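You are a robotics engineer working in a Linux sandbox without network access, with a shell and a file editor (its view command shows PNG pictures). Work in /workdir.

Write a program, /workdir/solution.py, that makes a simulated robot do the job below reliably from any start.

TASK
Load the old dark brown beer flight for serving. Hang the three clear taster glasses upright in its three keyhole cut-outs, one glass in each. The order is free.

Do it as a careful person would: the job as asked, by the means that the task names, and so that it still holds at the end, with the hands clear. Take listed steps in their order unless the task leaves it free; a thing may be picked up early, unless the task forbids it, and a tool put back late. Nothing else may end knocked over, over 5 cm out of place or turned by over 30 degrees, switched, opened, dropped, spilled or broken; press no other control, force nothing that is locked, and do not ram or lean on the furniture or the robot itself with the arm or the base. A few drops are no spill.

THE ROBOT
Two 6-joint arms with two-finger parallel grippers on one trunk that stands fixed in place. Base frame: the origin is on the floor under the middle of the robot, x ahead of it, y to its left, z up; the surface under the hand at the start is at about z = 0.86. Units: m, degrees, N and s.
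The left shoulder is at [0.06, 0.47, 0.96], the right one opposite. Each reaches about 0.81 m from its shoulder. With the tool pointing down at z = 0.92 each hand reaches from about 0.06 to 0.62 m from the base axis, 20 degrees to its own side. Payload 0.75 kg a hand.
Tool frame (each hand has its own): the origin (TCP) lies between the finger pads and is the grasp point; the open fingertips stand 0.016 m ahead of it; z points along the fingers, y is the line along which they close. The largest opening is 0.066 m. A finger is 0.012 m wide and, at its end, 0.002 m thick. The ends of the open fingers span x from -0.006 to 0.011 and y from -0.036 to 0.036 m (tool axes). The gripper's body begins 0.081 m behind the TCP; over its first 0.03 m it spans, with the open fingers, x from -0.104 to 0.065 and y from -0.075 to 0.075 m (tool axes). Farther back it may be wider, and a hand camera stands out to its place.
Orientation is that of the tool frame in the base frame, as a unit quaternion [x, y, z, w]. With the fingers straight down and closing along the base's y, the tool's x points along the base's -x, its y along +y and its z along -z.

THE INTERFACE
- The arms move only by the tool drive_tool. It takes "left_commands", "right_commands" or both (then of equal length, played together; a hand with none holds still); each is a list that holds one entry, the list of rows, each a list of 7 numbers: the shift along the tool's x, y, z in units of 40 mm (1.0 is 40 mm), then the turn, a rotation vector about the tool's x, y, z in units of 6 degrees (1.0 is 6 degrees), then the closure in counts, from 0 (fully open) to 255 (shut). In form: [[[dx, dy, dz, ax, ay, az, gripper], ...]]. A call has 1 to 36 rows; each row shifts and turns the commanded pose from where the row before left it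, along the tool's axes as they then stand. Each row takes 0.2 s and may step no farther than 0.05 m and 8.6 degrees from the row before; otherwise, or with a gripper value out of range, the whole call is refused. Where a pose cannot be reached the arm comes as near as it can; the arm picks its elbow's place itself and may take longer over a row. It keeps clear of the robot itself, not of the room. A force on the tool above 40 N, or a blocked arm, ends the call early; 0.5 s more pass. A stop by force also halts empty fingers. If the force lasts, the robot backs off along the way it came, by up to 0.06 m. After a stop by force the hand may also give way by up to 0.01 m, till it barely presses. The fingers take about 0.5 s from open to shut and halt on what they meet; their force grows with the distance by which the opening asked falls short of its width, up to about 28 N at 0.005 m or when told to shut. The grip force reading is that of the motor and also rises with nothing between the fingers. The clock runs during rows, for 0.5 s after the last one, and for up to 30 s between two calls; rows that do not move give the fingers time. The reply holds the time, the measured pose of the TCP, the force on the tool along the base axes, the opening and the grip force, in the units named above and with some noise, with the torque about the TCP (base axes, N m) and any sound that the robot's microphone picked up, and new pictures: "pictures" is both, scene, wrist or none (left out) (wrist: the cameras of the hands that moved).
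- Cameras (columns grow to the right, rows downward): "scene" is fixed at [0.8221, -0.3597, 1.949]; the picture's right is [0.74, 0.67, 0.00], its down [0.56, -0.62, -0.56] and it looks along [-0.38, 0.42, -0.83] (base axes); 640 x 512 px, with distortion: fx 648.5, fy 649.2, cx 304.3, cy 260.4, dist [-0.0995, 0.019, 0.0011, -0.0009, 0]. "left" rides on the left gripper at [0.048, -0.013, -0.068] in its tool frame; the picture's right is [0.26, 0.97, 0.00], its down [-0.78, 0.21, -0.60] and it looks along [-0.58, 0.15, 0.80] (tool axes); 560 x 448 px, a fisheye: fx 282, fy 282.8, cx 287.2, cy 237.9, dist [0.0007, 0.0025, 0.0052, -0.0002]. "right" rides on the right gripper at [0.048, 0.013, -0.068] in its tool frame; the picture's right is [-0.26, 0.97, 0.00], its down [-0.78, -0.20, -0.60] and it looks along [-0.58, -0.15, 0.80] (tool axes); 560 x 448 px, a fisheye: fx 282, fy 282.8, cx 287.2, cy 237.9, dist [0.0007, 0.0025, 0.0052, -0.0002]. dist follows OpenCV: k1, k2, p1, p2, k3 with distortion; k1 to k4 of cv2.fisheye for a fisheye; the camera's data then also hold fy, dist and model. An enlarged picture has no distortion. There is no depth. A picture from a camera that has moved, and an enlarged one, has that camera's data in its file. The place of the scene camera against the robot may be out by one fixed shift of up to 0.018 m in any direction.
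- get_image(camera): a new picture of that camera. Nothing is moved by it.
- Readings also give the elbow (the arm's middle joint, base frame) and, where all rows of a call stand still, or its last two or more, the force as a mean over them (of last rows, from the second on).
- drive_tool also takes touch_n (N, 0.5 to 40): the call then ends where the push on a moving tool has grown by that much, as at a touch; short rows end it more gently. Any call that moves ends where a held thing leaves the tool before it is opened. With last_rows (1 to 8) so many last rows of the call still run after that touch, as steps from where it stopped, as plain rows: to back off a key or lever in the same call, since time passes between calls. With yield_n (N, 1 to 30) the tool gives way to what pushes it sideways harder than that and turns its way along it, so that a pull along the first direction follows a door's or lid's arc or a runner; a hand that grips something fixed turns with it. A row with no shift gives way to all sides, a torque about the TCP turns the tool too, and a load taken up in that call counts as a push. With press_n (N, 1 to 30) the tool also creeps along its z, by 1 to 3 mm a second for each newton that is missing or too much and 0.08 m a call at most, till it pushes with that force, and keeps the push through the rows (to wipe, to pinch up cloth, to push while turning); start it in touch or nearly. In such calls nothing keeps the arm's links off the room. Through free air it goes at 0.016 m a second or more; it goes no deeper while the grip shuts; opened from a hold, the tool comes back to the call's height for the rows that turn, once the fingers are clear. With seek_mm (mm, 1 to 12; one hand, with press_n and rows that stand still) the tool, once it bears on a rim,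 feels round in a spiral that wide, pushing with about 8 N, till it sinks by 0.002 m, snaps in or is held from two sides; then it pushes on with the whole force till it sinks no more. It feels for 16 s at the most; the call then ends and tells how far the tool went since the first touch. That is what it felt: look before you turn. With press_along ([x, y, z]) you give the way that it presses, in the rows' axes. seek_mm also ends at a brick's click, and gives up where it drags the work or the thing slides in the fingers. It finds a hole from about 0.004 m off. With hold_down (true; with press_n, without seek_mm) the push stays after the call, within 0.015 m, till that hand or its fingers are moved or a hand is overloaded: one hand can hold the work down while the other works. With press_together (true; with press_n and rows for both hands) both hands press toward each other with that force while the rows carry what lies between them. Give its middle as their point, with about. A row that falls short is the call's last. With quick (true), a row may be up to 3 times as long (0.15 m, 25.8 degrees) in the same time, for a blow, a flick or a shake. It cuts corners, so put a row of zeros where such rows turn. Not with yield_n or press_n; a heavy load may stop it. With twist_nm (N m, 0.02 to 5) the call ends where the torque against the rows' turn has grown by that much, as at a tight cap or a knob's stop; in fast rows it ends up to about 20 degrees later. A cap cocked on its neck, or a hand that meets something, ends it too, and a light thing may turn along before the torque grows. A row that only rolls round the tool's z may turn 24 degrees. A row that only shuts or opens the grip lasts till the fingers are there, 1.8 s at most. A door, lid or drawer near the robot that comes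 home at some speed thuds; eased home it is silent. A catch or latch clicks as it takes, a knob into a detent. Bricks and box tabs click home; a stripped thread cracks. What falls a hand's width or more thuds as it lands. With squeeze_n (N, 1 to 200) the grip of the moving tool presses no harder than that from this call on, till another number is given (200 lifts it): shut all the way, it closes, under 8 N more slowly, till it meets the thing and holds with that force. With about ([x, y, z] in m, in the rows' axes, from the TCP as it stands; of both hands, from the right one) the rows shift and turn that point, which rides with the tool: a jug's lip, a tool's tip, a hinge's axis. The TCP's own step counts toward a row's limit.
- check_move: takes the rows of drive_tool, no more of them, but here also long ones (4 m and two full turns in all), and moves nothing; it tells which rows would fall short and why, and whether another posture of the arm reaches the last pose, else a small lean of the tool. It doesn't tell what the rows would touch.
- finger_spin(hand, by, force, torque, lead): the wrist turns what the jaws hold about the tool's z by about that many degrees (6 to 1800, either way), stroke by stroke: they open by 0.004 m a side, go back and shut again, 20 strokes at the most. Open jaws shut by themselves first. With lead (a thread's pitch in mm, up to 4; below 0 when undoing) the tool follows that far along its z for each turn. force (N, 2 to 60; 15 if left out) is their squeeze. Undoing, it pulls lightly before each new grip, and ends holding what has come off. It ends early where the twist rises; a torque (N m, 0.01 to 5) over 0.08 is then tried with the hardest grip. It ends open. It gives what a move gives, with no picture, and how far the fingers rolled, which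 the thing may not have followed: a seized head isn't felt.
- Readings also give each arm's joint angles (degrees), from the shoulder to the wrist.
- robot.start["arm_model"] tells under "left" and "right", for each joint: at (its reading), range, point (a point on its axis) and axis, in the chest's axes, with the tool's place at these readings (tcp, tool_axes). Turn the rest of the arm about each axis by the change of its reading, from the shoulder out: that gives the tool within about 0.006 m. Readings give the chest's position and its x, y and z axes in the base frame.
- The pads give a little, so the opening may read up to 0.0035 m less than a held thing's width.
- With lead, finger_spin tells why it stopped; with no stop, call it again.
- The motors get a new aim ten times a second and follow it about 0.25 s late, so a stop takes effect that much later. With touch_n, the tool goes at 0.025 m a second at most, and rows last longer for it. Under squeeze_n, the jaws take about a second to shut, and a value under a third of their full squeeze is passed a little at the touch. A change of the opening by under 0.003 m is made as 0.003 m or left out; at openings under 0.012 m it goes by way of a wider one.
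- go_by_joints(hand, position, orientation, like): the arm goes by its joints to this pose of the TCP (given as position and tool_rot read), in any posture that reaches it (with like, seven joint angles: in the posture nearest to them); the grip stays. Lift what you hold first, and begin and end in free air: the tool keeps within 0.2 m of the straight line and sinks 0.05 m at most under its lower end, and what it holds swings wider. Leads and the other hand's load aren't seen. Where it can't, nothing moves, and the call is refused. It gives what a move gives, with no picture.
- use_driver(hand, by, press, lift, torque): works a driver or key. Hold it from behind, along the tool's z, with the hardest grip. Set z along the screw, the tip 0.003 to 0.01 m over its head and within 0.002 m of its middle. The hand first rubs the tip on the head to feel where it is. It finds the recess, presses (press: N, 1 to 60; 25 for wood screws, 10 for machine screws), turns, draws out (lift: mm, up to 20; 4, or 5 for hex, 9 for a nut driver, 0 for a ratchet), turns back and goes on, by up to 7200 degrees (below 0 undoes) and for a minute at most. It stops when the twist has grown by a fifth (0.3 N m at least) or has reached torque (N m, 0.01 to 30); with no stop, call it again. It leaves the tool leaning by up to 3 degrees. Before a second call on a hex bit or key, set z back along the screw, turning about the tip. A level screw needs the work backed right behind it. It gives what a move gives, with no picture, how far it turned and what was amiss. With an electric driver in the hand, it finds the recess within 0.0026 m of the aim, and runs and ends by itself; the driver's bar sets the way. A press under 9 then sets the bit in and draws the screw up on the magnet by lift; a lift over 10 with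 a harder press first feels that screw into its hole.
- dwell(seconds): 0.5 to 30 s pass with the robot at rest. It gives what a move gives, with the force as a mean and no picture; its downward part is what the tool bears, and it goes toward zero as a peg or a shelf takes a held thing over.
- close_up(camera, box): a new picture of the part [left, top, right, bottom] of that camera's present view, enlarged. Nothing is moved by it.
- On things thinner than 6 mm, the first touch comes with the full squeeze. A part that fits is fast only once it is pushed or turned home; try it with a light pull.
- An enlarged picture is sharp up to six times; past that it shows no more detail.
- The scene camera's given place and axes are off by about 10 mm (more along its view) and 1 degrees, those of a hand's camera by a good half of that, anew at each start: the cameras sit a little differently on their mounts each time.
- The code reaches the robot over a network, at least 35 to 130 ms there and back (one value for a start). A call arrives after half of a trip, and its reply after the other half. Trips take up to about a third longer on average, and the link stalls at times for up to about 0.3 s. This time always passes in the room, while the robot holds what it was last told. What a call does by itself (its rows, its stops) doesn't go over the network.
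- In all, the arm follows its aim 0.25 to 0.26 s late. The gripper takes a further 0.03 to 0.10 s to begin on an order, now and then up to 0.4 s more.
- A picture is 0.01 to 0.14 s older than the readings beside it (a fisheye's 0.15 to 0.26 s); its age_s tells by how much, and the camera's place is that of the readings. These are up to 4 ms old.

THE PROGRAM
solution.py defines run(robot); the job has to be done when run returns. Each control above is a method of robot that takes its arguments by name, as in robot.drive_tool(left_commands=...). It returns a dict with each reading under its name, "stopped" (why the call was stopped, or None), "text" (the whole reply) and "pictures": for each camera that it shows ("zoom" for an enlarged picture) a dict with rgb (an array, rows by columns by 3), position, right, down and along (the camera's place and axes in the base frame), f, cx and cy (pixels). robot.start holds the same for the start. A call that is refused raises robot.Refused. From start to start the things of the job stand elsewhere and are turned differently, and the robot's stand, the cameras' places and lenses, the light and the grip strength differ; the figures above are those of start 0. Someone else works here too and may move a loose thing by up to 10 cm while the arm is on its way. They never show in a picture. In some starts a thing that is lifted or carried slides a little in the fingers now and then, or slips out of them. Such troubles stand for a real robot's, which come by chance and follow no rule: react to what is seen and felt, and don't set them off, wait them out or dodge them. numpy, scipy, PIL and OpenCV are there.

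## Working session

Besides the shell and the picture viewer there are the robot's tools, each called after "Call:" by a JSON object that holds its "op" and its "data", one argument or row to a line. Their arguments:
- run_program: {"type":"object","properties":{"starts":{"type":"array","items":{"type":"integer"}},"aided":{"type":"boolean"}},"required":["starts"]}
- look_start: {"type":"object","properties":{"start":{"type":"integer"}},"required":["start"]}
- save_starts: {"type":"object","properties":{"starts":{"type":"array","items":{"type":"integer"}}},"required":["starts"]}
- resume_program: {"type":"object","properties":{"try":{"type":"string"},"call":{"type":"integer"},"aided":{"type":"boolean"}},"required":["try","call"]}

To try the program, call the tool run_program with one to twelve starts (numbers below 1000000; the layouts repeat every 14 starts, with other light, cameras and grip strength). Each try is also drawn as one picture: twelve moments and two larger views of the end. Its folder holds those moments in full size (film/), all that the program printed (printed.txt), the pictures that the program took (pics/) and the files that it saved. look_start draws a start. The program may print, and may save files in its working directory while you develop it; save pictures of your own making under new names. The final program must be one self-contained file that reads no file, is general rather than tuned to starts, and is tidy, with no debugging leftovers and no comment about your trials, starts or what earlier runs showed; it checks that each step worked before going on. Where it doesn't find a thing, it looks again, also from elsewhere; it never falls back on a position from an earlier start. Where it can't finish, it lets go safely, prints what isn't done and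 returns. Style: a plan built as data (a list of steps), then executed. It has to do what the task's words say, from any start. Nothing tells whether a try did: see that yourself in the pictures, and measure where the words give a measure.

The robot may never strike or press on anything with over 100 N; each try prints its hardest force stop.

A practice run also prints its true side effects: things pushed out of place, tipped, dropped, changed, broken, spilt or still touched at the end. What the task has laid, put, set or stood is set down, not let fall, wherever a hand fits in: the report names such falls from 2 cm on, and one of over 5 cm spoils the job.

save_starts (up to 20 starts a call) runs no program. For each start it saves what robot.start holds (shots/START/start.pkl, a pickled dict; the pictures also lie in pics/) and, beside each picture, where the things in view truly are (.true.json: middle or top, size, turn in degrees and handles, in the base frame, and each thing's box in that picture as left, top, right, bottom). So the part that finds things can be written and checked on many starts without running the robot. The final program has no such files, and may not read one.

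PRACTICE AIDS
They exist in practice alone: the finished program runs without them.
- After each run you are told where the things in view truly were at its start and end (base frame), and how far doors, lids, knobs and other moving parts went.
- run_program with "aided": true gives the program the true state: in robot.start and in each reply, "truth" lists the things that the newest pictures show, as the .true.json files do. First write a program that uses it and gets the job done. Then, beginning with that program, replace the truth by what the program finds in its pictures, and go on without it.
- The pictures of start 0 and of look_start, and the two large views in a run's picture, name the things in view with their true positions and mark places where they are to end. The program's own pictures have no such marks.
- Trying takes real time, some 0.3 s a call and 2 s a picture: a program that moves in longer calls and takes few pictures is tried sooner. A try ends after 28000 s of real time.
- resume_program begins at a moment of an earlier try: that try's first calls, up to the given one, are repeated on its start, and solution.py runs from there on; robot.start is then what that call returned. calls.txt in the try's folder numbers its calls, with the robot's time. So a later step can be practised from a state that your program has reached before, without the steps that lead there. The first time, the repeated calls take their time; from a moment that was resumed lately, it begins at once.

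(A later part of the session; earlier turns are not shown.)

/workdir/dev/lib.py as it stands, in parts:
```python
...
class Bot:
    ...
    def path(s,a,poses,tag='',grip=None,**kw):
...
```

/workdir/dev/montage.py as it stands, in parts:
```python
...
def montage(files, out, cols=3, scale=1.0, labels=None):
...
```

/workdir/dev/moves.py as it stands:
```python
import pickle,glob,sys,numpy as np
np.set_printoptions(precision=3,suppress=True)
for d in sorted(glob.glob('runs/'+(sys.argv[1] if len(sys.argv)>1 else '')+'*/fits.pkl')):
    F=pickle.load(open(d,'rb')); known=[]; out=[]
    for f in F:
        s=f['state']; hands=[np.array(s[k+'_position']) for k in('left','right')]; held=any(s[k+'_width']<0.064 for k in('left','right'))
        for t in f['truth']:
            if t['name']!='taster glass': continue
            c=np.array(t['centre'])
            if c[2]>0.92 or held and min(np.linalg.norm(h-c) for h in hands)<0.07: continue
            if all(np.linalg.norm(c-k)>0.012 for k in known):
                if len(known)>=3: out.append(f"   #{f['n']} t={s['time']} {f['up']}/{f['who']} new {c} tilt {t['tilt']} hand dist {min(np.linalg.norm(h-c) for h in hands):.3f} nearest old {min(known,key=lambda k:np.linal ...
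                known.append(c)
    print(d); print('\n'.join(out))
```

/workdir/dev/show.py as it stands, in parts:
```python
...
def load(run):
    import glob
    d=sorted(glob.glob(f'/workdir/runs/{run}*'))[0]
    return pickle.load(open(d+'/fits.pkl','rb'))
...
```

```bash
cd /workdir && python dev/summ.py 018; python dev/moves.py 018; ls runs | tail -30; cat dev/wrap.py; cat dev/show.py; cat dev/stub.py
```

```text
018_start22 tilts [1, 3, 0] flight [-2.  1.] low {'light': 0.13, 'glass': 0.44, '_load': 0.46, 'check': 0.53} push
018_start23 tilts [6, 2, 1] flight [-4.  4.] low {'light': 0.18, 'glass': 0.24, '_load': 0.53, 'check': 0.65} push
018_start24 tilts [1, 1, 0] flight [0. 0.] low {'light': 0.17, 'glass': 0.23, '_load': 0.51, 'check': 0.53} push #156:6
018_start25 tilts [1, 2, 1] flight [-1.  0.] low {'light': 0.19, 'glass': 0.45, '_load': 0.52, 'check': 0.6} push #38:4 #103:3
018_start26 tilts [None, 1, 1] flight [0. 0.] low {'light': 0.2, 'glass': 0.27, '_load': 0.49} push
018_start27 tilts [0, 3, 1] flight [ 0. -1.] low {'light': 0.13, 'glass': 0.45, '_load': 0.47, 'check': 0.56} push
018_start28 tilts [1, 1, 1] flight [-1.  0.] low {'light': 0.09, 'glass': 0.43, '_load': 0.49, 'check': 0.54} push
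018_start29 tilts [3, 1, 2] flight [-1.  0.] low {'light': 0.17, 'glass': 0.36, '_load': 0.48, 'check': 0.59} push
018_start30 tilts [1, None, 4] flight [0. 0.] low {'light': 0.08, 'glass': 0.19, '_load': 0.52} push
018_start31 tilts [0, 1, 1] flight [0. 0.] low {'light': 0.11, 'glass': 0.37, '_load': 0.45, 'check': 0.56} push
018_start32 tilts [3, 1, 0] flight [ 0. -3.] low {'light': 0.18, 'glass': 0.35, '_load': 0.4, 'check': 0.56} push #38:6 #253:4
018_start33 tilts [1, 1, 1] flight [0. 0.] low {'light': 0.21, 'glass': 0.42, '_load': 0.44, 'check': 0.54} push #96:9 #203:7
runs/018_start22/fits.pkl

runs/018_start23/fits.pkl
   #80 t=167.8 take/see_glass new [0.332 0.176 0.913] tilt 0 hand dist 0.103 nearest old [0.393 0.137 0.913]
runs/018_start24/fits.pkl
   #26 t=75.4 take/see_glass new [0.302 0.236 0.913] tilt 0 hand dist 0.103 nearest old [0.353 0.19  0.913]
runs/018_start25/fits.pkl
   #122 t=218.6 let_go/see_load new [ 0.427 -0.091  0.913] tilt 0 hand dist 0.039 nearest old [ 0.588 -0.054  0.913]
runs/018_start26/fits.pkl
   #149 t=263.9 take/see_glass new [0.4   0.275 0.888] tilt 83 hand dist 0.141 nearest old [0.441 0.289 0.913]
runs/018_start27/fits.pkl
   #150 t=271.2 take/see_glass new [ 0.5   -0.229  0.913] tilt 0 hand dist 0.140 nearest old [ 0.505 -0.168  0.913]
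   #154 t=283.6 survey/find_flight new [ 0.499 -0.245  0.913] tilt 0 hand dist 0.655 nearest old [ 0.5   -0.229  0.913]
   #203 t=356.5 let_go/see_load new [ 0.399 -0.123  0.913] tilt 0 hand dist 0.016 nearest old [ 0.333 -0.087  0.913]
runs/018_start28/fits.pkl

runs/018_start29/fits.pkl

runs/018_start30/fits.pkl
   #26 t=76.4 take/see_glass new [ 0.257 -0.039  0.888] tilt 83 hand dist 0.161 nearest old [0.284 0.005 0.913]
runs/018_start31/fits.pkl

runs/018_start32/fits.pkl
   #232 t=399.2 let_go/see_load new [ 0.438 -0.175  0.913] tilt 0 hand dist 0.021 nearest old [ 0.424 -0.151  0.913]
runs/018_start33/fits.pkl
   #124 t=234.7 let_go/see_load new [ 0.388 -0.131  0.913] tilt 0 hand dist 0.024 nearest old [ 0.416 -0.205  0.913]
013_start13
013_start2
013_start3
013_start6
013_start9
014_start1000
014_start1001
014_start1002
015_start1002
016_start1002
017_start14
017_start15
017_start16
017_start17
017_start18
017_start19
017_start20
017_start21
018_start22
018_start23
018_start24
018_start25
018_start26
018_start27
018_start28
018_start29
018_start30
018_start31
018_start32
018_start33
import sys,pickle,time,traceback; sys.path.insert(0,'/workdir/dev')
import numpy as np, cv2
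import main as M
np.set_printoptions(precision=1,suppress=True,linewidth=220)
KNOWN=('stopped','text','time','chest position','chest axes','truth','pictures','taken','stops so far')
import builtins
LOG=[]
def print(*a):
    LOG.append(' '.join(str(x) for x in a))
def loud(*a):
    print(*a); builtins.print(*a)
class Proxy:
    def __init__(s,r): s.r=r; s.start=r.start; s.Refused=r.Refused; s.n=0; s.things={}; s.truth=r.start.get('truth',[]); s.state=r.start; s.fits=[]; s.glasses=None
    def __getattr__(s,name):
        def f(**kw):
            r=getattr(s.r,name)(**kw); s.n+=1
            if 'left_position' in r: s.state=r
            if 'truth' in r: s.truth=r['truth']
            if name!='close_up':
                for line in r['text'].split('\n'):
                    k=line.split(':')[0]
                    if line and k not in KNOWN and not k.startswith(('left_','right_','left joints','right joints','picture')): loud(f'  #{s.n} LINE',line[:160])
            return r
        return f
def run(robot):
    P=Proxy(robot); fit0=M.View.fit
    def fit(v,shape,p,R,doubt,*a,**k):
        f=fit0(v,shape,p,R,doubt,*a,**k); who=sys._getframe(1).f_code.co_name; up=sys._getframe(2).f_code.co_name
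        name=type(shape).__name__; out=f"  #{P.n} t={P.state['time']} {up}/{who} {name[-6:]} s={f.score:.2f} d={(f.p-p)*1000} tilt={np.degrees(f.R[:2,2])}"
        if 'Glass' in name:
            T=[t for t in P.truth if 'glass' in t['name']]
            if T:
                c=f.p+0.0525*f.R[:,2]; t=min(T,key=lambda t:np.linalg.norm(t['centre']-c))
                out+=f" E={(c-t['centre'])*1000} true={t['centre']} {t['tilt']}"
        if name=='Flight':
            for t in P.truth:
                if t['name']=='old beer flight':
                    Rt=M.turn(np.radians(t['yaw']+90)*M.UP); out+=f" E={(f.p-np.r_[t['centre'][:2],0.969]+Rt@[0.031,0,0])*1000} true={t['centre'][:2]} {t['yaw']}"
        if who=='see_load': out+=f" w={[P.state[x+'_width'] for x in ('left','right')]}"
        if not (who in('find_flight','<listcomp>') and f.score<0.48 or who=='find_glasses' and f.score<0.36): print(out)
        P.fits.append(dict(n=P.n,who=who,up=up,shape=name,picture=v.picture,eye=v.eye,axes=v.axes,p=p,R=R,doubt=doubt,args=(a,k),fit=tuple(f),truth=P.truth,state={k:x for k,x in P.state.items() if k not in('pictures','text','truth','arm_model')}))
        return f
    M.View.fit=fit
    move0=M.Arm.move
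    def move(A,*g,**k):
        n=P.n; move0(A,*g,**k)
        if k.get('within') or k.get('step',1)<0.007: print(f"     move {A.side} calls={P.n-n} miss={(A.pose()[0]-g[-1][0])*1000} w={P.state[A.side+'_width']} J={P.state[A.side+'_joint angles'][4:]} F={P.state[A.side+'_ft_force']}")
    M.Arm.move=move
    plan0=M.Planner.plan
    def plan(pl):
        t=time.time(); steps=plan0(pl)
        print('PLAN',f'{time.time()-t:.1f}s',np.round(pl.job.flight[0]*1000),'shift',pl.job.scene_shift*1000,'mounts',[a.mount*1000 for a in pl.job.arms])
        for s in steps:
            if s.heading is not None: print('    ',s.action,s.arm.side,np.round(np.array(s.place)*1000) if not np.isscalar(s.place) else s.place,round(np.degrees(s.heading)),round(np.degrees(s.pitch)))
        return steps
    M.Planner.plan=plan
    for name in ('fetch','hang','stand','lower','check','take'):
        def wrap(f,name):
            def g(job,step,*a):
                (loud if name=='take' and step.action=='check' else print)('STEP',name,step.arm.side,f'#{P.n}'); return f(job,step,*a)
            return g
        setattr(M.Job,name,wrap(getattr(M.Job,name),name))
    M.print=lambda *a: loud(f'#{P.n}',*a)
    try: M.run(P)
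    finally:
        pickle.dump(P.fits,open('fits.pkl','wb')); open('log.txt','w').write('\n'.join(LOG)+'\n')
"""show.py run n [n...]: overlays of the fits made at these call numbers"""
import sys,pickle; sys.path.insert(0,'/workdir/dev')
import numpy as np, cv2, os
import main as M
from montage import montage
def load(run):
    import glob
    d=sorted(glob.glob(f'/workdir/runs/{run}*'))[0]
    return pickle.load(open(d+'/fits.pkl','rb'))
def view(f):
    v=M.View(f['picture'],f['eye']-f['picture']['position']); v.axes=f.get('axes',v.axes); return v
def overlay(v,shape,p,R,im=None,gap=2,mode='rgb'):
    if im is None:
        if mode=='rgb': im=v.picture['rgb'].copy()
        else:
            g=cv2.GaussianBlur(v.layers['green'],(0,0),0.8)
            im=np.repeat(np.clip(128+(g-np.median(g))*1500,0,255).astype(np.uint8)[...,None],3,-1)
    eye=((v.eye-p)@R)[None,None].astype(np.float32)
    for layer,c,b,d in shape.probes(eye,gap/v.picture['f']):
        L=cv2.GaussianBlur(v.layers[layer],(0,0),0.6*gap)
        ub,ud=(v.pixels(x[0]@R.T+p).astype(np.float32) for x in (b,d))
        s=np.nan_to_num(np.tanh((cv2.remap(L,ub[None,:,0],ub[None,:,1],cv2.INTER_LINEAR,borderValue=np.nan)-cv2.remap(L,ud[None,:,0],ud[None,:,1],cv2.INTER_LINEAR,borderValue=np.nan))/c))[0]
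        for uv,x in zip((ub+ud)/2,s):
            if np.abs(uv).max()<3000: cv2.circle(im,tuple(np.round(uv*16).astype(int)),24,(0,255,0) if x>0.4 else (255,0,0) if x<-0.2 else (0,80,255),-1,cv2.LINE_AA,4)
    return im
if __name__=='__main__':
    F=load(sys.argv[1]); mode='green' if 'g' in sys.argv else 'rgb'; ns=[int(a) for a in sys.argv[2:] if a.isdigit()]; ims=[]; lab=[]
    for n in ns:
        im=None; l=str(n)
        for f in F:
            if f['n']==n:
                im=overlay(view(f),getattr(M,f['shape'])(),*f['fit'][1:],im=im,mode=mode); l+=f" {f['who']} {f['fit'][0]:.2f}"
        if im is not None: ims.append(im); lab.append(l)
    if os.path.exists('/tmp/m.png'): os.remove('/tmp/m.png')
    montage(ims,'/tmp/m.png',min(3,len(ims)),1.0,lab)
import sys; sys.path.insert(0,'/workdir/dev')
from wrap import run
```

```bash
cd /workdir && ls runs/018_start30 runs/018_start30/film | head -50; head -50 runs/018_start30/log.txt; head -40 runs/018_start30/calls.txt | cut -c1-200
```

```text
runs/018_start30:
calls.txt
film
film.png
fits.pkl
log.txt
pics
printed.txt
solution.py

runs/018_start30/film:
00_0s.png
01_60s.png
02_103s.png
03_192s.png
04_283s.png
05_446s.png
06_615s.png
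07_824s.png
08_979s.png
09_1175s.png
10_1294s.png
11_1478s.png
  #5 t=16.1 calibrate/find_flight Flight s=0.71 d=[-3.5 -1.7 -4.7] tilt=[ 0.1 -0.2]
  #8 t=28.1 run/calibrate ingers s=0.87 d=[ 5.6 -4.2  8.7] tilt=[ 1.6 -0.5]
  #9 t=28.1 calibrate/see_flight Flight s=0.62 d=[12.7  7.9  9.4] tilt=[-1.6  1.3] E=[-2.8 -7.8  9.4] true=[0.583, 0.05] -90.0
  #14 t=48.6 run/calibrate ingers s=0.89 d=[-12.3   3.9   1.7] tilt=[1.9 0.4]
  #15 t=48.6 calibrate/see_flight Flight s=0.54 d=[23.7 27.   6.1] tilt=[-4.2  1.3] E=[ 8.2 11.2  6.1] true=[0.583, 0.05] -90.0
  #18 t=59.7 survey/find_flight Flight s=0.72 d=[-3.4  1.3 -0.1] tilt=[ 0.1 -0.2]
  #19 t=59.7 survey/find_glasses Glass s=0.71 d=[1.5 3.4 4. ] tilt=[ 1.4 -0.1] E=[-6.3  3.3  3.4] true=[0.284, 0.005, 0.913] 0
  #20 t=59.7 survey/find_glasses Glass s=0.70 d=[2.6 3.6 9.3] tilt=[1.3 0.6] E=[-4.2  2.2  8.7] true=[0.403, -0.218, 0.913] 0
  #21 t=59.7 survey/find_glasses Glass s=0.68 d=[-0.5 -0.8  0.2] tilt=[ 1.2 -0.4] E=[-2.5  3.8 -0.3] true=[0.418, 0.3, 0.913] 0
PLAN 0.5s [549.  49. 969.] shift [12.1 15.1  4.7] mounts [array([6.5, 3.2, 8.5]), array([-11.4,  -5.9,   2.1])]
     fetch left [276.   8. 860.] -50 30
     hang left 1 -20 30
     fetch right [ 398. -216.  860.] 28 30
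     hang right 2 20 30
     fetch left [414. 304. 860.] -16 30
     hang left 0 -13 30
     check left 0 -13 30
     check left 1 -2 30
     check right 2 20 30
STEP fetch left #21
  #24 t=73.7 fetch/see_glass rGlass s=0.67 d=[  2.8 -16.9  -1. ] tilt=[0.5 1.6] E=[ -4.3 -12.   -1.5] true=[0.284, 0.005, 0.913] 0
STEP take left #24
     move left calls=1 miss=[ 0.   0.1 -1.1] w=0.0659 J=[-34.8, 33.6, 50.3] F=[-0.7, -0.3, 5.7]
  #26 t=76.4 take/see_glass rGlass s=0.19 d=[ 13.4 -41.6  49.7] tilt=[-7.6 12.8] E=[29.7  3.5 70.7] true=[0.257, -0.039, 0.888] 83
#26 Looking again, because the glass is not where it was.
  #30 t=89.8 survey/find_flight Flight s=0.71 d=[-3.6  1.5 -1. ] tilt=[ 0.  -0.2]
  #31 t=89.8 survey/find_glasses Glass s=0.69 d=[-0.5  2.3  4.7] tilt=[1.6 0.5] E=[-7.   0.8  4.2] true=[0.403, -0.218, 0.913] 0
  #32 t=89.8 survey/find_glasses Glass s=0.70 d=[ 1.4 -1.5  3. ] tilt=[ 0.9 -0.7] E=[-0.7  2.9  2.5] true=[0.418, 0.3, 0.913] 0
  #41 t=104.0 views/see_flight Flight s=0.40 d=[-6.3 -1.9 -1. ] tilt=[-1.  -1.1] E=[-9.8 -2.4 -1. ] true=[0.583, 0.05] -90.0
  #46 t=126.7 views/see_flight Flight s=0.50 d=[ -1.7 -13.  -11.7] tilt=[ 0.5 -0.8] E=[ -5.3 -13.5 -11.7] true=[0.583, 0.05] -90.0
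  #51 t=148.4 views/see_flight Flight s=0.11 d=[  9.2 -56.8 -19.1] tilt=[-2.7  5.1] E=[  5.6 -57.2 -19.1] true=[0.583, 0.05] -90.0
  #56 t=170.3 views/see_flight Flight s=0.44 d=[-7.5 16.6 -1.6] tilt=[ 0.4 -0.6] E=[-11.1  16.1  -1.6] true=[0.583, 0.05] -90.0
PLAN 0.4s [548.  50. 969.] shift [12.1 15.1  4.7] mounts [array([6.5, 3.2, 8.5]), array([-11.4,  -5.9,   2.1])]
     fetch right [ 395. -218.  860.] 22 30
     hang right 2 14 30
     fetch left [416. 304. 860.] -16 30
     hang left 0 -13 30
STEP fetch right #58
  #61 t=192.9 fetch/see_glass rGlass s=0.75 d=[10.4  4.5 -0.8] tilt=[-0.8  0.3] E=[ 1.2  5.  -1.3] true=[0.403, -0.218, 0.913] 0
STEP take right #61
     move right calls=1 miss=[ 0.   0.  -0.8] w=0.0659 J=[-37.8, 34.7, 50.5] F=[-0.4, -0.4, 7.5]
  #63 t=195.6 take/see_glass rGlass s=0.73 d=[-5.3  4.5  0.8] tilt=[0.6 0.4] E=[-4.3 10.1 -1. ] true=[0.403, -0.218, 0.913] 0
     move right calls=1 miss=[ 0.6 -0.8 -0.1] w=0.0659 J=[-84.6, 27.5, 100.0] F=[3.2, -1.1, 5.9]
  #65 t=199.2 take/see_glass rGlass s=0.68 d=[-11.3   6.1  -4.3] tilt=[2.3 0.4] E=[-13.2  16.8  -4.9] true=[0.403, -0.218, 0.913] 0
     move right calls=1 miss=[-0.9 -0.1 -0.4] w=0.0659 J=[-109.2, 33.1, 129.0] F=[2.6, -0.8, 7.3]
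  #67 t=201.5 take/see_glass rGlass s=0.59 d=[-0.8 -2.8 -3.4] tilt=[1.5 0.1] E=[-12.1  14.2  -6.9] true=[0.403, -0.218, 0.913] 0
     move right calls=1 miss=[-0.6 -0.3 -2.1] w=0.0659 J=[-119.3, 34.1, 139.7] F=[-0.4, 0.0, 6.7]
  #69 t=203.7 take/see_glass rGlass s=0.58 d=[-3.2 -1.6 -0.2] tilt=[3.4 1.3] E=[-12.3  13.7  -6.3] true=[0.403, -0.218, 0.913] 0
     move right calls=1 miss=[0.4 0.6 0.2] w=0.0659 J=[-120.0, 28.0, 136.6] F=[-8.7, -7.5, 0.0]
  #71 t=206.3 take/see_glass rGlass s=0.60 d=[-0.4 -1.6  0.5] tilt=[1.7 0.9] E=[-12.   12.7  -3.8] true=[0.403, -0.218, 0.913] 0
1 1.7 s go_by_joints
2 7.9 s drive_tool
3 9.9 s go_by_joints
4 16.1 s drive_tool
5 16.2 s get_image
6 26.3 s drive_tool
7 28.1 s drive_tool
8 28.2 s get_image
9 28.4 s get_image
10 36.9 s drive_tool
11 39.0 s drive_tool
12 46.9 s drive_tool
13 48.6 s drive_tool
14 48.7 s get_image
15 49.0 s get_image
16 57.5 s drive_tool
17 59.7 s drive_tool
18 59.8 s get_image
19 62.1 s close_up
20 62.4 s close_up
21 62.8 s close_up
22 71.3 s drive_tool
23 73.7 s drive_tool
24 73.8 s get_image
25 76.4 s drive_tool
26 76.5 s get_image
27 79.4 s drive_tool
28 87.3 s drive_tool
29 89.8 s drive_tool
30 89.9 s get_image
31 92.5 s close_up
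32 93.0 s close_up
33 93.4 s close_up
34 93.8 s close_up
35 94.1 s close_up
36 94.5 s close_up
37 94.8 s close_up
38 95.2 s close_up
39 103.2 s drive_tool
40 104.0 s drive_tool
```

```bash
cd /workdir && grep -n -B22 -A8 "#149 Look" runs/018_start26/log.txt | cut -c1-220; ls runs/018_start26/pics | head -5
```

```text
99-  #122 t=211.4 hang/see_flight Flight s=0.55 d=[-0.6  0.2  1. ] tilt=[-0.3  0.4] E=[-1.3  0.5  0.2] true=[0.583, 0.05] -90.0
100-     move right calls=5 miss=[0.3 0.2 1.5] w=0.0572 J=[-46.9, 34.5, 56.0] F=[3.2, 3.1, -7.8]
101-  #129 t=221.1 check_load/see_load rGlass s=0.57 d=[-0.9 -0.2  4.9] tilt=[-1.1 -0.5] E=[1.4 0.4 1.3] true=[0.547, -0.039, 1.035] 2 w=[0.0659, 0.0572]
102-  #129 t=221.1 hang/see_flight Flight s=0.22 d=[ 3.1 -0.6 -1.2] tilt=[-0.1 -0. ] E=[ 1.3  0.6 -0.8] true=[0.583, 0.05] -90.0
103-     move right calls=2 miss=[ 0.3  0.4 -0.5] w=0.0572 J=[-45.6, 36.3, 55.5] F=[-14.2, -18.2, -5.5]
104-  #132 t=224.7 check_load/see_load rGlass s=0.53 d=[-0.5 -0.4  0. ] tilt=[ 0.2 -0.1] E=[1.6 0.5 1.2] true=[0.55, -0.04, 1.027] 1 w=[0.0659, 0.0572]
105-  #132 t=224.7 hang/see_flight Flight s=0.21 d=[ 0.9 -0.  -1.1] tilt=[-0.2  0.1] E=[ 0.8  0.6 -1.9] true=[0.583, 0.05] -90.0
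106-STEP lower right #132
107-     move right calls=1 miss=[-0.5  0.5 -1.4] w=0.0572 J=[-53.5, 31.8, 64.5] F=[0.6, 2.8, 4.9]
108-  #134 t=228.5 lower/see_load rGlass s=0.52 d=[-0.6 -0.4 -0.3] tilt=[ 0.1 -0.3] E=[ 0.4 -0.4  1. ] true=[0.551, -0.039, 0.987] 1 w=[0.0659, 0.0572]
109-     move right calls=1 miss=[ 0.8 -0.9  0.7] w=0.0572 J=[-59.3, 29.4, 71.1] F=[0.4, 2.2, 5.7]
110-  #136 t=231.3 lower/see_load rGlass s=0.59 d=[0.1 0.1 0.3] tilt=[-0.1 -0.4] E=[1.2 0.1 1.3] true=[0.552, -0.04, 0.963] 1 w=[0.0659, 0.0572]
111-  #138 t=233.8 let_go/see_load rGlass s=0.54 d=[-1.6  0.1 -2.1] tilt=[-0.  -0.1] E=[1.4 0.2 2.1] true=[0.551, -0.04, 0.96] 1 w=[0.0659, 0.0659]
112-     move right calls=1 miss=[ 0.8 -1.7  1.7] w=0.0659 J=[-68.4, 29.8, 82.4] F=[13.3, 15.2, -2.6]
113-  #140 t=237.7 let_go/see_glass rGlass s=0.46 d=[ 1.   1.3 -1.7] tilt=[0.3 0.2] E=[3.5 1.8 1.5] true=[0.551, -0.04, 0.96] 1
114-  #144 t=250.7 survey/find_flight Flight s=0.70 d=[-3.   1.4  1.9] tilt=[ 0.2 -0.2]
115-  #145 t=250.7 survey/find_glasses Glass s=0.68 d=[ 3.4 -1.9  5.7] tilt=[ 0.5 -0.8] E=[-2.1 -1.6  5.2] true=[0.441, 0.289, 0.913] 0
116-STEP fetch left #145
117-  #147 t=261.3 fetch/see_glass rGlass s=0.65 d=[ 7.1 -3.9  2.9] tilt=[-1.  -0.1] E=[ 3.  -6.5  2.4] true=[0.441, 0.289, 0.913] 0
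118-STEP take left #147
119-     move left calls=1 miss=[0.1 1.2 0.3] w=0.0659 J=[-37.2, 36.9, 50.6] F=[0.6, 0.7, 5.7]
120-  #149 t=263.9 take/see_glass rGlass s=0.27 d=[-39.4 -31.3 -34.2] tilt=[ 8.  11.1] E=[ 11.1 -13.8  -9. ] true=[0.4, 0.275, 0.888] 83
121:#149 Looking again, because the glass is not where it was.
122-  #153 t=275.4 survey/find_flight Flight s=0.70 d=[-2.8  1.4  2.3] tilt=[ 0.3 -0.1]
123-  #160 t=287.6 views/see_flight Flight s=0.28 d=[0.4 3.1 6.5] tilt=[-5.  -0.6] E=[-2.4  2.4  6.5] true=[0.583, 0.05] -90.0
124-  #162 t=297.4 survey/find_glasses Glass s=0.39 d=[-2.  -0.1  7.7] tilt=[ 0.4 -0.5] E=[-46.7 -15.6  33.2] true=[0.4, 0.275, 0.887] 83
125-  #165 t=309.4 views/see_flight Flight s=0.45 d=[-10.1 -13.2 -32.4] tilt=[4.1 0.1] E=[-12.9 -13.8 -32.4] true=[0.583, 0.05] -90.0
126-  #170 t=330.9 views/see_flight Flight s=0.20 d=[  3.  -73.5  -6.7] tilt=[0.2 0.8] E=[  0.2 -74.1  -6.7] true=[0.583, 0.05] -90.0
127-  #172 t=340.6 survey/find_glasses Glass s=0.43 d=[  3.   10.  -19.2] tilt=[0.3 0. ] E=[107.3  65.  -71.7] true=[0.551, 0.05, 0.965] 1
128-  #175 t=353.2 views/see_flight Flight s=0.37 d=[ 7.8 13.7 -7. ] tilt=[ 1.  -1.5] E=[ 5. 13. -7.] true=[0.583, 0.05] -90.0
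129-  #177 t=364.2 survey/find_glasses Glass s=0.36 d=[-9.  -5.   2.5] tilt=[-0.4  0.5] E=[169.6 -29.5 -50. ] true=[0.551, 0.05, 0.965] 1
000_left.json
000_left.png
000_right.json
000_right.png
000_scene.json
```

```bash
cd /workdir && ls runs/018_start30/pics | head -40; tail -5 runs/018_start30/printed.txt; cat dev/montage.py; python - <<'E'
import sys; sys.path.insert(0,'dev')
import pickle,cv2,numpy as np
from montage import montage
ims=[];lab=[]
for run,ns in (('018_start30',(18,24,26,30)),('018_start26',(144,147,149,153))):
    F=pickle.load(open(f'runs/{run}/fits.pkl','rb'))
    for n in ns:
        f=[f for f in F if f['n']==n][0]
        ims.append(cv2.resize(f['picture']['rgb'],(560,448))); lab.append(f'{run} {n}')
montage(ims,'/tmp/m.png',4,0.85,lab)
E
```

```text
000_left.json
000_left.png
000_right.json
000_right.png
000_scene.json
000_scene.png
007_scene.json
007_scene.png
011_left.json
011_left.png
012_left.json
012_left.png
019_right.json
019_right.png
020_right.json
020_right.png
024_scene.json
024_scene.png
025_zoom.json
025_zoom.png
026_zoom.json
026_zoom.png
027_zoom.json
027_zoom.png
031_left.json
031_left.png
034_left.json
034_left.png
039_scene.json
039_scene.png
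040_zoom.json
040_zoom.png
041_zoom.json
041_zoom.png
042_zoom.json
042_zoom.png
043_zoom.json
043_zoom.png
044_zoom.json
044_zoom.png
#405 Looking again, because no glass was found that an arm can bring to a free keyhole.
#431 Looking again, because no glass was found that an arm can bring to a free keyhole.
#458 Looking again, because no glass was found that an arm can bring to a free keyhole.
#485 Looking again, because no glass was found that an arm can bring to a free keyhole.
#485 Not done: 1 of the three keyholes got no glass.
import sys
from PIL import Image, ImageDraw
def montage(files, out, cols=3, scale=1.0, labels=None):
    ims=[Image.open(f).convert('RGB') if isinstance(f,str) else Image.fromarray(f) for f in files]
    w=max(i.width for i in ims); h=max(i.height for i in ims)
    rows=(len(ims)+cols-1)//cols
    W=Image.new('RGB',(w*cols,h*rows))
    for j,im in enumerate(ims):
        if labels is not None:
            ImageDraw.Draw(im).text((4,4),str(labels[j]),fill=(255,255,0))
        W.paste(im,((j%cols)*w,(j//cols)*h))
    if scale!=1: W=W.resize((int(W.width*scale),int(W.height*scale)),Image.LANCZOS)
    W.save(out)
if __name__=='__main__':
    fs=sys.argv[4:]
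    montage(fs,sys.argv[1],int(sys.argv[2]),float(sys.argv[3]),[f.split('/')[-1] for f in fs])
```

View /tmp/m.png

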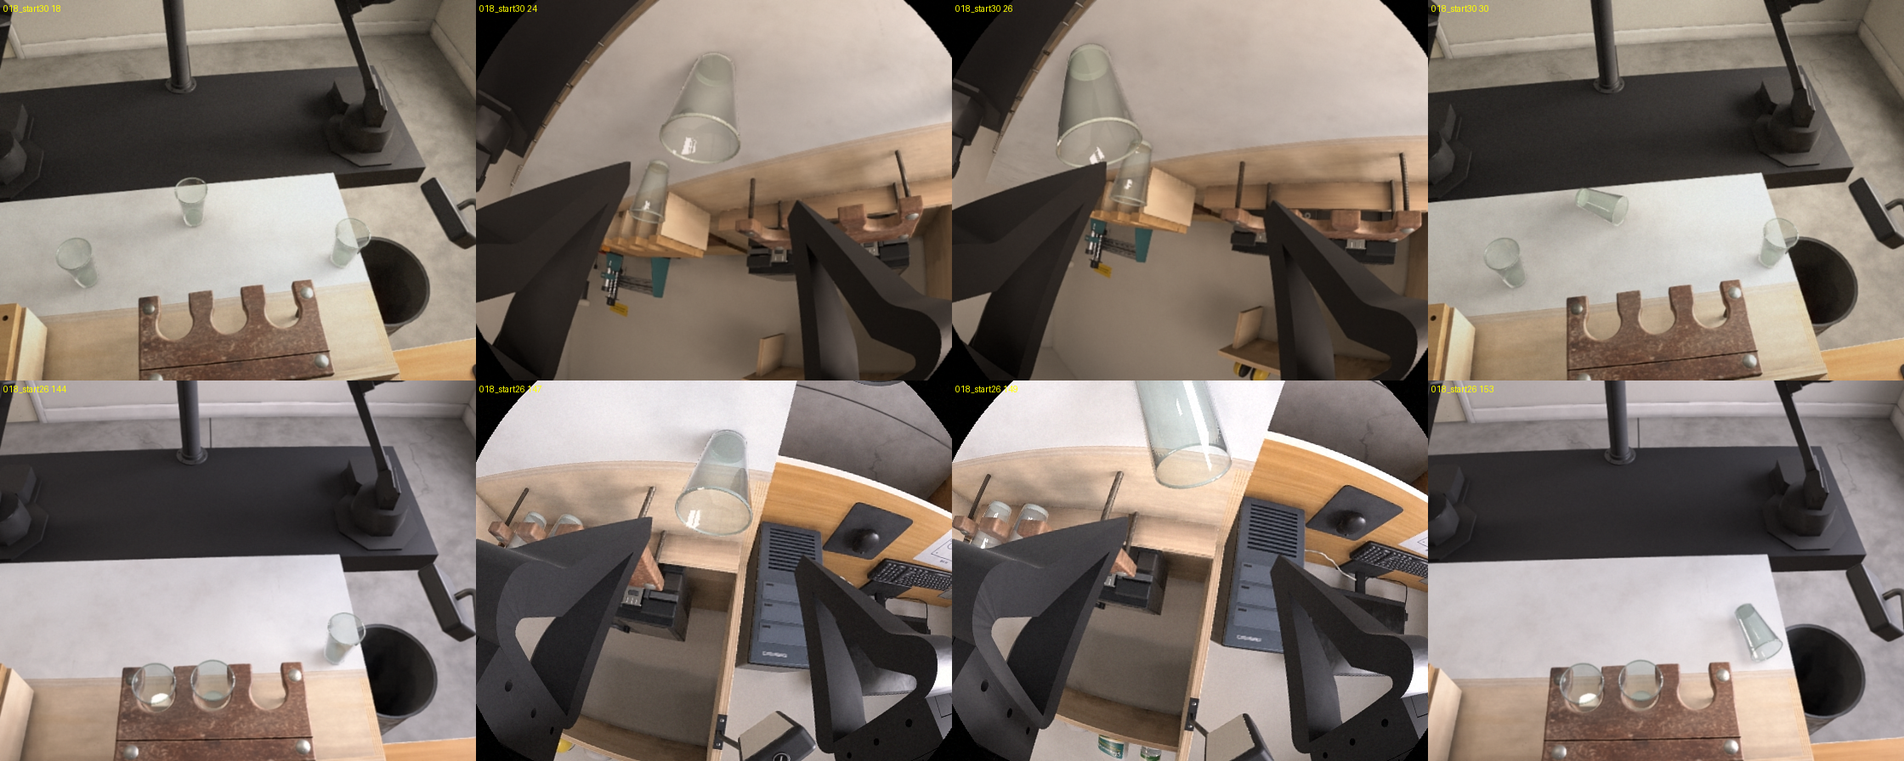

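```bash
cd /workdir && grep -n "Look\|STEP\|PLAN" runs/018_start32/log.txt | cut -c1-200; sed -n '/STEP fetch right #1[5-9]/,/#235/p' runs/018_start32/log.txt | cut -c1-200 | head -90
```

```text
10:PLAN 2.8s [643.  56. 969.] shift [-31.5   0.7   9.2] mounts [array([ 7.7, -0.9, -5.1]), array([10.8, -0.5, -3.3])]
20:STEP fetch left #21
22:STEP take left #24
41:STEP hang left #50
56:STEP lower left #69
70:STEP fetch left #91
72:STEP take left #94
89:STEP hang left #118
107:STEP lower left #135
117:STEP fetch right #150
119:STEP take right #153
140:STEP hang right #178
150:#190 Looking again, because the right arm was stopped: stopped in row 2 (right hand): the force on the tool passed its limit at 40 N (the readings are from after the stop); the commanded pose is n
153:#194 Looking again, because the right arm was stopped: stopped in row 4 (right hand): the force on the tool passed its limit at 40 N (the readings are from after the stop); the commanded pose is n
156:#197 Looking again, because the right arm was stopped: stopped in row 4 (right hand): the force on the tool passed its limit at 40 N (the readings are from after the stop); the commanded pose is n
159:#200 Looking again, because the right arm was stopped: stopped in row 3 (right hand): the force on the tool passed its limit at 40 N (the readings are from after the stop); the commanded pose is n
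162:#203 Looking again, because the right arm was stopped: stopped in row 4 (right hand): the force on the tool passed its limit at 40 N (the readings are from after the stop); the commanded pose is n
165:#206 Looking again, because the right arm was stopped: stopped in row 4 (right hand): the force on the tool passed its limit at 40 N (the readings are from after the stop); the commanded pose is n
168:#210 Looking again, because the right arm was stopped: stopped in row 3 (right hand): the force on the tool passed its limit at 40 N (the readings are from after the stop); the commanded pose is n
171:#213 Looking again, because the right arm was stopped: stopped in row 3 (right hand): the force on the tool passed its limit at 40 N (the readings are from after the stop); the commanded pose is n
174:#216 Looking again, because the right arm was stopped: stopped in row 3 (right hand): the force on the tool passed its limit at 40 N (the readings are from after the stop); the commanded pose is n
177:#219 Looking again, because the right arm was stopped: stopped in row 3 (right hand): the force on the tool passed its limit at 40 N (the readings are from after the stop); the commanded pose is n
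179:STEP stand right #223
189:PLAN 0.0s [643.  53. 969.] shift [-31.5   0.7   9.2] mounts [array([ 7.7, -0.9, -5.1]), array([10.8, -0.5, -3.3])]
195:STEP fetch right #239
197:STEP take right #242
214:STEP hang right #263
229:STEP lower right #286
239:STEP check left #305
242:STEP check left #310
245:STEP check right #315
STEP fetch right #150
  #153 t=292.9 fetch/see_glass rGlass s=0.58 d=[  5.8  -0.4 -10.1] tilt=[ 1.  -0.8] E=[  2.5   5.7 -10.6] true=[0.673, -0.205, 0.913] 0
STEP take right #153
     move right calls=1 miss=[-0.3  0.9 -1.9] w=0.066 J=[-37.0, 44.4, 62.1] F=[1.5, 0.2, 6.8]
  #155 t=295.7 take/see_glass rGlass s=0.54 d=[ 3.7 -6.3  1.6] tilt=[ 0.1 -0. ] E=[ 7.3 -1.3 -7.1] true=[0.673, -0.205, 0.913] 0
     move right calls=1 miss=[-0.6 -0.6 -0.4] w=0.066 J=[-93.4, 39.3, 119.1] F=[2.8, 0.2, 5.7]
  #157 t=299.9 take/see_glass rGlass s=0.58 d=[ -4.4 -10.1  -0.9] tilt=[ 0.7 -0.3] E=[  3.6 -11.8  -7.7] true=[0.673, -0.205, 0.913] 0
     move right calls=1 miss=[-0.3  3.5  0.2] w=0.066 J=[-109.7, 44.3, 138.1] F=[1.8, 1.1, 7.0]
  #159 t=301.9 take/see_glass rGlass s=0.45 d=[ 1.1 -3.6  1.1] tilt=[0.7 0.5] E=[  5.4 -14.9  -5.3] true=[0.673, -0.205, 0.913] 0
     move right calls=1 miss=[0.1 0.9 1.4] w=0.066 J=[-113.5, 44.0, 141.6] F=[-10.3, -7.1, 3.3]
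  #161 t=304.0 take/see_glass rGlass s=0.50 d=[-6.2 -0.8 -0.6] tilt=[0.6 1.3] E=[ -0.2 -14.6  -4.6] true=[0.673, -0.205, 0.913] 0
     move right calls=1 miss=[ 1.4  0.4 -2.2] w=0.066 J=[-113.9, 35.2, 133.7] F=[-12.8, -7.0, 3.8]
  #163 t=307.4 take/see_glass rGlass s=0.47 d=[5.6 2.4 1.5] tilt=[0.3 0. ] E=[  5.6 -12.4  -1.9] true=[0.673, -0.205, 0.913] 0
     move right calls=1 miss=[-0.8  1.1 -0.4] w=0.066 J=[-109.7, 30.5, 126.5] F=[-14.1, -8.2, 2.7]
  #165 t=310.0 take/see_glass rGlass s=0.49 d=[-2.8  0.8 -0.1] tilt=[ 0.7 -0.2] E=[  3.3 -11.8  -1.7] true=[0.673, -0.205, 0.913] 0
     move right calls=2 miss=[0.6 0.1 0.6] w=0.066 J=[-103.5, 27.4, 118.1] F=[-15.1, -6.6, 3.4]
  #168 t=313.4 take/see_glass rGlass s=0.52 d=[-0.6  1.  -0.6] tilt=[ 0.2 -0.7] E=[  2.7 -11.4  -1.9] true=[0.673, -0.205, 0.913] 0
     move right calls=1 miss=[-0.3  0.7 -0.2] w=0.066 J=[-98.0, 25.5, 111.6] F=[-16.7, -7.9, 2.4]
  #170 t=316.0 take/see_glass rGlass s=0.55 d=[0.3 0.7 0.3] tilt=[-0.2 -0.6] E=[  2.8 -11.1  -1.6] true=[0.673, -0.205, 0.913] 0
  #172 t=318.3 take/see_load rGlass s=0.56 d=[-0.  -0.5 -0.7] tilt=[-0.4  0. ] E=[  3.1 -11.4  -2. ] true=[0.673, -0.205, 0.913] 0 w=[0.066, 0.0592]
  #174 t=320.3 check_load/see_load rGlass s=0.54 d=[-0.1 -0.4 -0.4] tilt=[-0.3 -0. ] E=[  2.6 -11.   -1.2] true=[0.673, -0.206, 0.92] 0 w=[0.066, 0.0592]
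  #176 t=325.9 check_load/see_load rGlass s=0.51 d=[ 0.3  1.8 -8.3] tilt=[-2.1 -1.2] E=[  2.7 -11.8  -2.3] true=[0.531, -0.211, 0.926] 3 w=[0.066, 0.0605]
  #178 t=330.0 check_load/see_load rGlass s=0.44 d=[ 3.   1.6 -0.5] tilt=[-4.8 -2.5] E=[ 2.2 -7.1 -3.9] true=[0.458, -0.22, 1.054] 4 w=[0.066, 0.0605]
STEP hang right #178
  #180 t=333.6 check_load/see_load rGlass s=0.52 d=[ 1.  -2.7  5. ] tilt=[-1.2  1. ] E=[ 3.7 -6.2 -2. ] true=[0.499, -0.032, 1.065] 1 w=[0.066, 0.0587]
  #181 t=333.6 hang/find_flight Flight s=0.79 d=[-4.9  4.6 -1.5] tilt=[-0.  -0.3] E=[-8.9  5.6 -1.5] true=[0.683, 0.047] -90.0
     move right calls=1 miss=[-0.5 -0.8 -1.3] w=0.0587 J=[-50.6, 34.0, 62.8] F=[-12.5, -15.4, -4.2]
  #183 t=338.6 check_load/see_load rGlass s=0.49 d=[ 0.4 -0.6 -0.2] tilt=[ 0.1 -0.3] E=[ 3.3 -6.7 -0.9] true=[0.519, -0.031, 1.041] 1 w=[0.066, 0.0587]
  #183 t=338.6 hang/see_flight Flight s=0.46 d=[10.3 -9.6 -0.9] tilt=[-0.9  0.4] E=[ 1.7 -3.9 -0.9] true=[0.683, 0.047] -90.0
     move right calls=1 miss=[-0.6  0.2 -0.4] w=0.0587 J=[-44.3, 31.1, 53.7] F=[-16.7, -15.1, -4.7]
  #185 t=341.7 check_load/see_load rGlass s=0.46 d=[ 0.4  0.2 -0.7] tilt=[-0.1 -0.5] E=[ 3.5 -5.9 -0.9] true=[0.563, -0.041, 1.035] 0 w=[0.066, 0.0587]
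  #185 t=341.7 hang/see_flight Flight s=0.48 d=[-0.2  0.1  2. ] tilt=[-0.2 -0.4] E=[ 0.9 -4.7 -0.3] true=[0.683, 0.047] -90.0
  #190 LINE stopped in row 2 (right hand): the force on the tool passed its limit at 40 N (the readings are from after the stop); the commanded pose is now the measured one
#190 Looking again, because the right arm was stopped: stopped in row 2 (right hand): the force on the tool passed its limit at 40 N (the readings are from after the stop); the commanded pose is now t
  #191 t=351.1 clear_hands/see_load rGlass s=0.52 d=[0.6 0.4 0. ] tilt=[-0.2 -0.7] E=[ 3.8 -4.7  1.1] true=[0.649, -0.044, 1.028] 1 w=[0.066, 0.0587]
  #194 LINE stopped in row 4 (right hand): the force on the tool passed its limit at 40 N (the readings are from after the stop); the commanded pose is now the measured one
#194 Looking again, because the right arm was stopped: stopped in row 4 (right hand): the force on the tool passed its limit at 40 N (the readings are from after the stop); the commanded pose is now t
  #195 t=355.7 clear_hands/see_load rGlass s=0.51 d=[-0.6 -0.3 -0.6] tilt=[1.8 0. ] E=[ 3.2 -4.7  0.8] true=[0.642, -0.045, 1.046] 2 w=[0.066, 0.0587]
  #197 LINE stopped in row 4 (right hand): the force on the tool passed its limit at 40 N (the readings are from after the stop); the commanded pose is now the measured one
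#197 Looking again, because the right arm was stopped: stopped in row 4 (right hand): the force on the tool passed its limit at 40 N (the readings are from after the stop); the commanded pose is now t
  #198 t=359.4 clear_hands/see_load rGlass s=0.56 d=[4.4 2.1 6.9] tilt=[-2.2 -2.7] E=[ 2.7 -4.2  0.9] true=[0.641, -0.045, 1.067] 3 w=[0.066, 0.0573]
  #200 LINE stopped in row 3 (right hand): the force on the tool passed its limit at 40 N (the readings are from after the stop); the commanded pose is now the measured one
#200 Looking again, because the right arm was stopped: stopped in row 3 (right hand): the force on the tool passed its limit at 40 N (the readings are from after the stop); the commanded pose is now t
  #201 t=362.4 clear_hands/see_load rGlass s=0.57 d=[ 0.7  0.1 -0.4] tilt=[-3.3 -3.9] E=[ 3.5 -5.1  0.5] true=[0.638, -0.044, 1.079] 5 w=[0.066, 0.0573]
  #203 LINE stopped in row 4 (right hand): the force on the tool passed its limit at 40 N (the readings are from after the stop); the commanded pose is now the measured one
#203 Looking again, because the right arm was stopped: stopped in row 4 (right hand): the force on the tool passed its limit at 40 N (the readings are from after the stop); the commanded pose is now t
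  #204 t=365.5 clear_hands/see_load rGlass s=0.57 d=[-0.7  0.6  0.6] tilt=[-3.2 -5.3] E=[ 3.3 -5.   1.5] true=[0.638, -0.045, 1.09] 6 w=[0.066, 0.0573]
  #206 LINE stopped in row 4 (right hand): the force on the tool passed its limit at 40 N (the readings are from after the stop); the commanded pose is now the measured one
#206 Looking again, because the right arm was stopped: stopped in row 4 (right hand): the force on the tool passed its limit at 40 N (the readings are from after the stop); the commanded pose is now t
  #207 t=368.1 clear_hands/see_load rGlass s=0.52 d=[ 0.7  0.4 -0.9] tilt=[-4.1 -4.8] E=[ 2.7 -4.9  0. ] true=[0.638, -0.046, 1.083] 5 w=[0.066, 0.0573]
  #210 LINE stopped in row 3 (right hand): the force on the tool passed its limit at 40 N (the readings are from after the stop); the commanded pose is now the measured one
#210 Looking again, because the right arm was stopped: stopped in row 3 (right hand): the force on the tool passed its limit at 40 N (the readings are from after the stop); the commanded pose is now t
  #211 t=371.9 clear_hands/see_load rGlass s=0.52 d=[ 1.1 -1.  -0.3] tilt=[-2.8 -4.9] E=[ 3.9 -5.3  2.1] true=[0.635, -0.047, 1.094] 6 w=[0.066, 0.0573]
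  #213 LINE stopped in row 3 (right hand): the force on the tool passed its limit at 40 N (the readings are from after the stop); the commanded pose is now the measured one
#213 Looking again, because the right arm was stopped: stopped in row 3 (right hand): the force on the tool passed its limit at 40 N (the readings are from after the stop); the commanded pose is now t
  #214 t=374.8 clear_hands/see_load rGlass s=0.55 d=[-2.6 -0.2  6.9] tilt=[-2.2 -5.1] E=[ 2.1 -5.1  1.4] true=[0.631, -0.047, 1.1] 6 w=[0.066, 0.056]
  #216 LINE stopped in row 3 (right hand): the force on the tool passed its limit at 40 N (the readings are from after the stop); the commanded pose is now the measured one
#216 Looking again, because the right arm was stopped: stopped in row 3 (right hand): the force on the tool passed its limit at 40 N (the readings are from after the stop); the commanded pose is now t
  #217 t=377.5 clear_hands/see_load rGlass s=0.55 d=[ 0.3 -0.3 -1.2] tilt=[-1.4 -4.4] E=[ 1.8 -4.5  1.1] true=[0.63, -0.049, 1.091] 5 w=[0.066, 0.056]
  #219 LINE stopped in row 3 (right hand): the force on the tool passed its limit at 40 N (the readings are from after the stop); the commanded pose is now the measured one
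#219 Looking again, because the right arm was stopped: stopped in row 3 (right hand): the force on the tool passed its limit at 40 N (the readings are from after the stop); the commanded pose is now t
  #220 t=380.1 clear_hands/see_load rGlass s=0.56 d=[-0.  -0.2 -0.3] tilt=[-1.4 -4.5] E=[ 2.4 -4.4  0.7] true=[0.629, -0.05, 1.094] 5 w=[0.066, 0.056]
STEP stand right #223
  #225 t=388.6 stand/see_load rGlass s=0.56 d=[ 2.4 -0.  -0.4] tilt=[-1.5 -0.5] E=[ 1.4 -5.1 -0.4] true=[0.442, -0.181, 1.055] 2 w=[0.066, 0.056]
  #227 t=391.9 stand/see_load rGlass s=0.58 d=[ 1.1  0.2 -1.2] tilt=[-1.1 -0.3] E=[ 3.  -6.9 -2. ] true=[0.438, -0.176, 0.975] 1 w=[0.066, 0.056]
  #229 t=394.3 stand/see_load rGlass s=0.58 d=[0.3 0.  0. ] tilt=[-0.2  0. ] E=[ 2.8 -8.1 -1.6] true=[0.438, -0.176, 0.926] 0 w=[0.066, 0.056]
     move right calls=1 miss=[-0.6  1.4  3.4] w=0.056 J=[-121.0, 21.4, 136.1] F=[-3.0, -4.0, 7.6]
  #232 t=399.2 let_go/see_load rGlass s=0.57 d=[-2.8 -1.2  2.2] tilt=[2.1 1.1] E=[ 3.  -9.4 -0.1] true=[0.438, -0.175, 0.913] 0 w=[0.066, 0.066]
     move right calls=1 miss=[0.9 1.3 1.6] w=0.066 J=[-118.8, 24.2, 136.7] F=[12.1, 9.6, -6.8]
  #234 t=403.6 let_go/see_glass rGlass s=0.47 d=[ 3.6  0.8 -1.8] tilt=[1.1 0.4] E=[ 5.7 -9.3 -1.8] true=[0.438, -0.175, 0.913] 0
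  #238 t=417.8 survey/find_flight Flight s=0.79 d=[-5.2  4.7 -2. ] tilt=[-0.1 -0.3]
  #239 t=417.8 survey/find_glasses Glass s=0.77 d=[ 4.5 -1.3  7.1] tilt=[ 0.6 -0. ] E=[-2.9  8.7  6.6] true=[0.438, -0.175, 0.913] 0
PLAN 0.0s [643.  53. 969.] shift [-31.5   0.7   9.2] mounts [array([ 7.7, -0.9, -5.1]), array([10.8, -0.5, -3.3])]
     fetch right [ 434. -166.  860.] 54 15
     hang right 2 16 15
     check left 0 -14 30
     check left 1 -9 15
     check right 2 16 15
STEP fetch right #239
  #242 t=431.2 fetch/see_glass rGlass s=0.61 d=[13.1 -1.8  2.9] tilt=[-2.4 -1.8] E=[7.4 5.2 2.4] true=[0.438, -0.175, 0.913] 0
STEP take right #242
     move right calls=1 miss=[ 0.8 -0.4  3.3] w=0.066 J=[34.2, 37.3, -49.3] F=[13.5, 7.4, 1.7]
  #244 t=433.5 take/see_glass rGlass s=0.59 d=[ 4.4 -3.   2.5] tilt=[-1.  -1.2] E=[ 8.9 -0.4  2.8] true=[0.438, -0.175, 0.913] 0
     move right calls=1 miss=[-0.5 -1.5 -0.8] w=0.066 J=[119.3, 39.6, -137.5] F=[0.8, 2.7, 7.9]
  #246 t=438.8 take/see_glass rGlass s=0.46 d=[ 8.  -9.6  0.4] tilt=[-2.1  0.9] E=[14.4 -9.7  2.1] true=[0.438, -0.175, 0.913] 0
     move right calls=1 miss=[ 0.4 -1.3 -1.2] w=0.066 J=[130.8, 51.6, -154.1] F=[2.0, 2.8, 8.6]
  #248 t=441.0 take/see_glass rGlass s=0.35 d=[-0.2 -3.3 -0.1] tilt=[1.5 2.3] E=[ 15.1 -10.8   1.4] true=[0.438, -0.175, 0.913] 0
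     move right calls=1 miss=[-0.7  0.6 -1.5] w=0.066 J=[133.4, 52.3, -157.0] F=[-10.1, -5.7, 4.4]
  #250 t=443.0 take/see_glass rGlass s=0.38 d=[ 3.8 10.1  9.1] tilt=[3.9 3.8] E=[22.4  2.7 12.1] true=[0.438, -0.175, 0.913] 0
     move right calls=2 miss=[-0.2  0.7  1.1] w=0.066 J=[132.8, 41.1, -150.4] F=[2.0, -0.2, -11.4]
```

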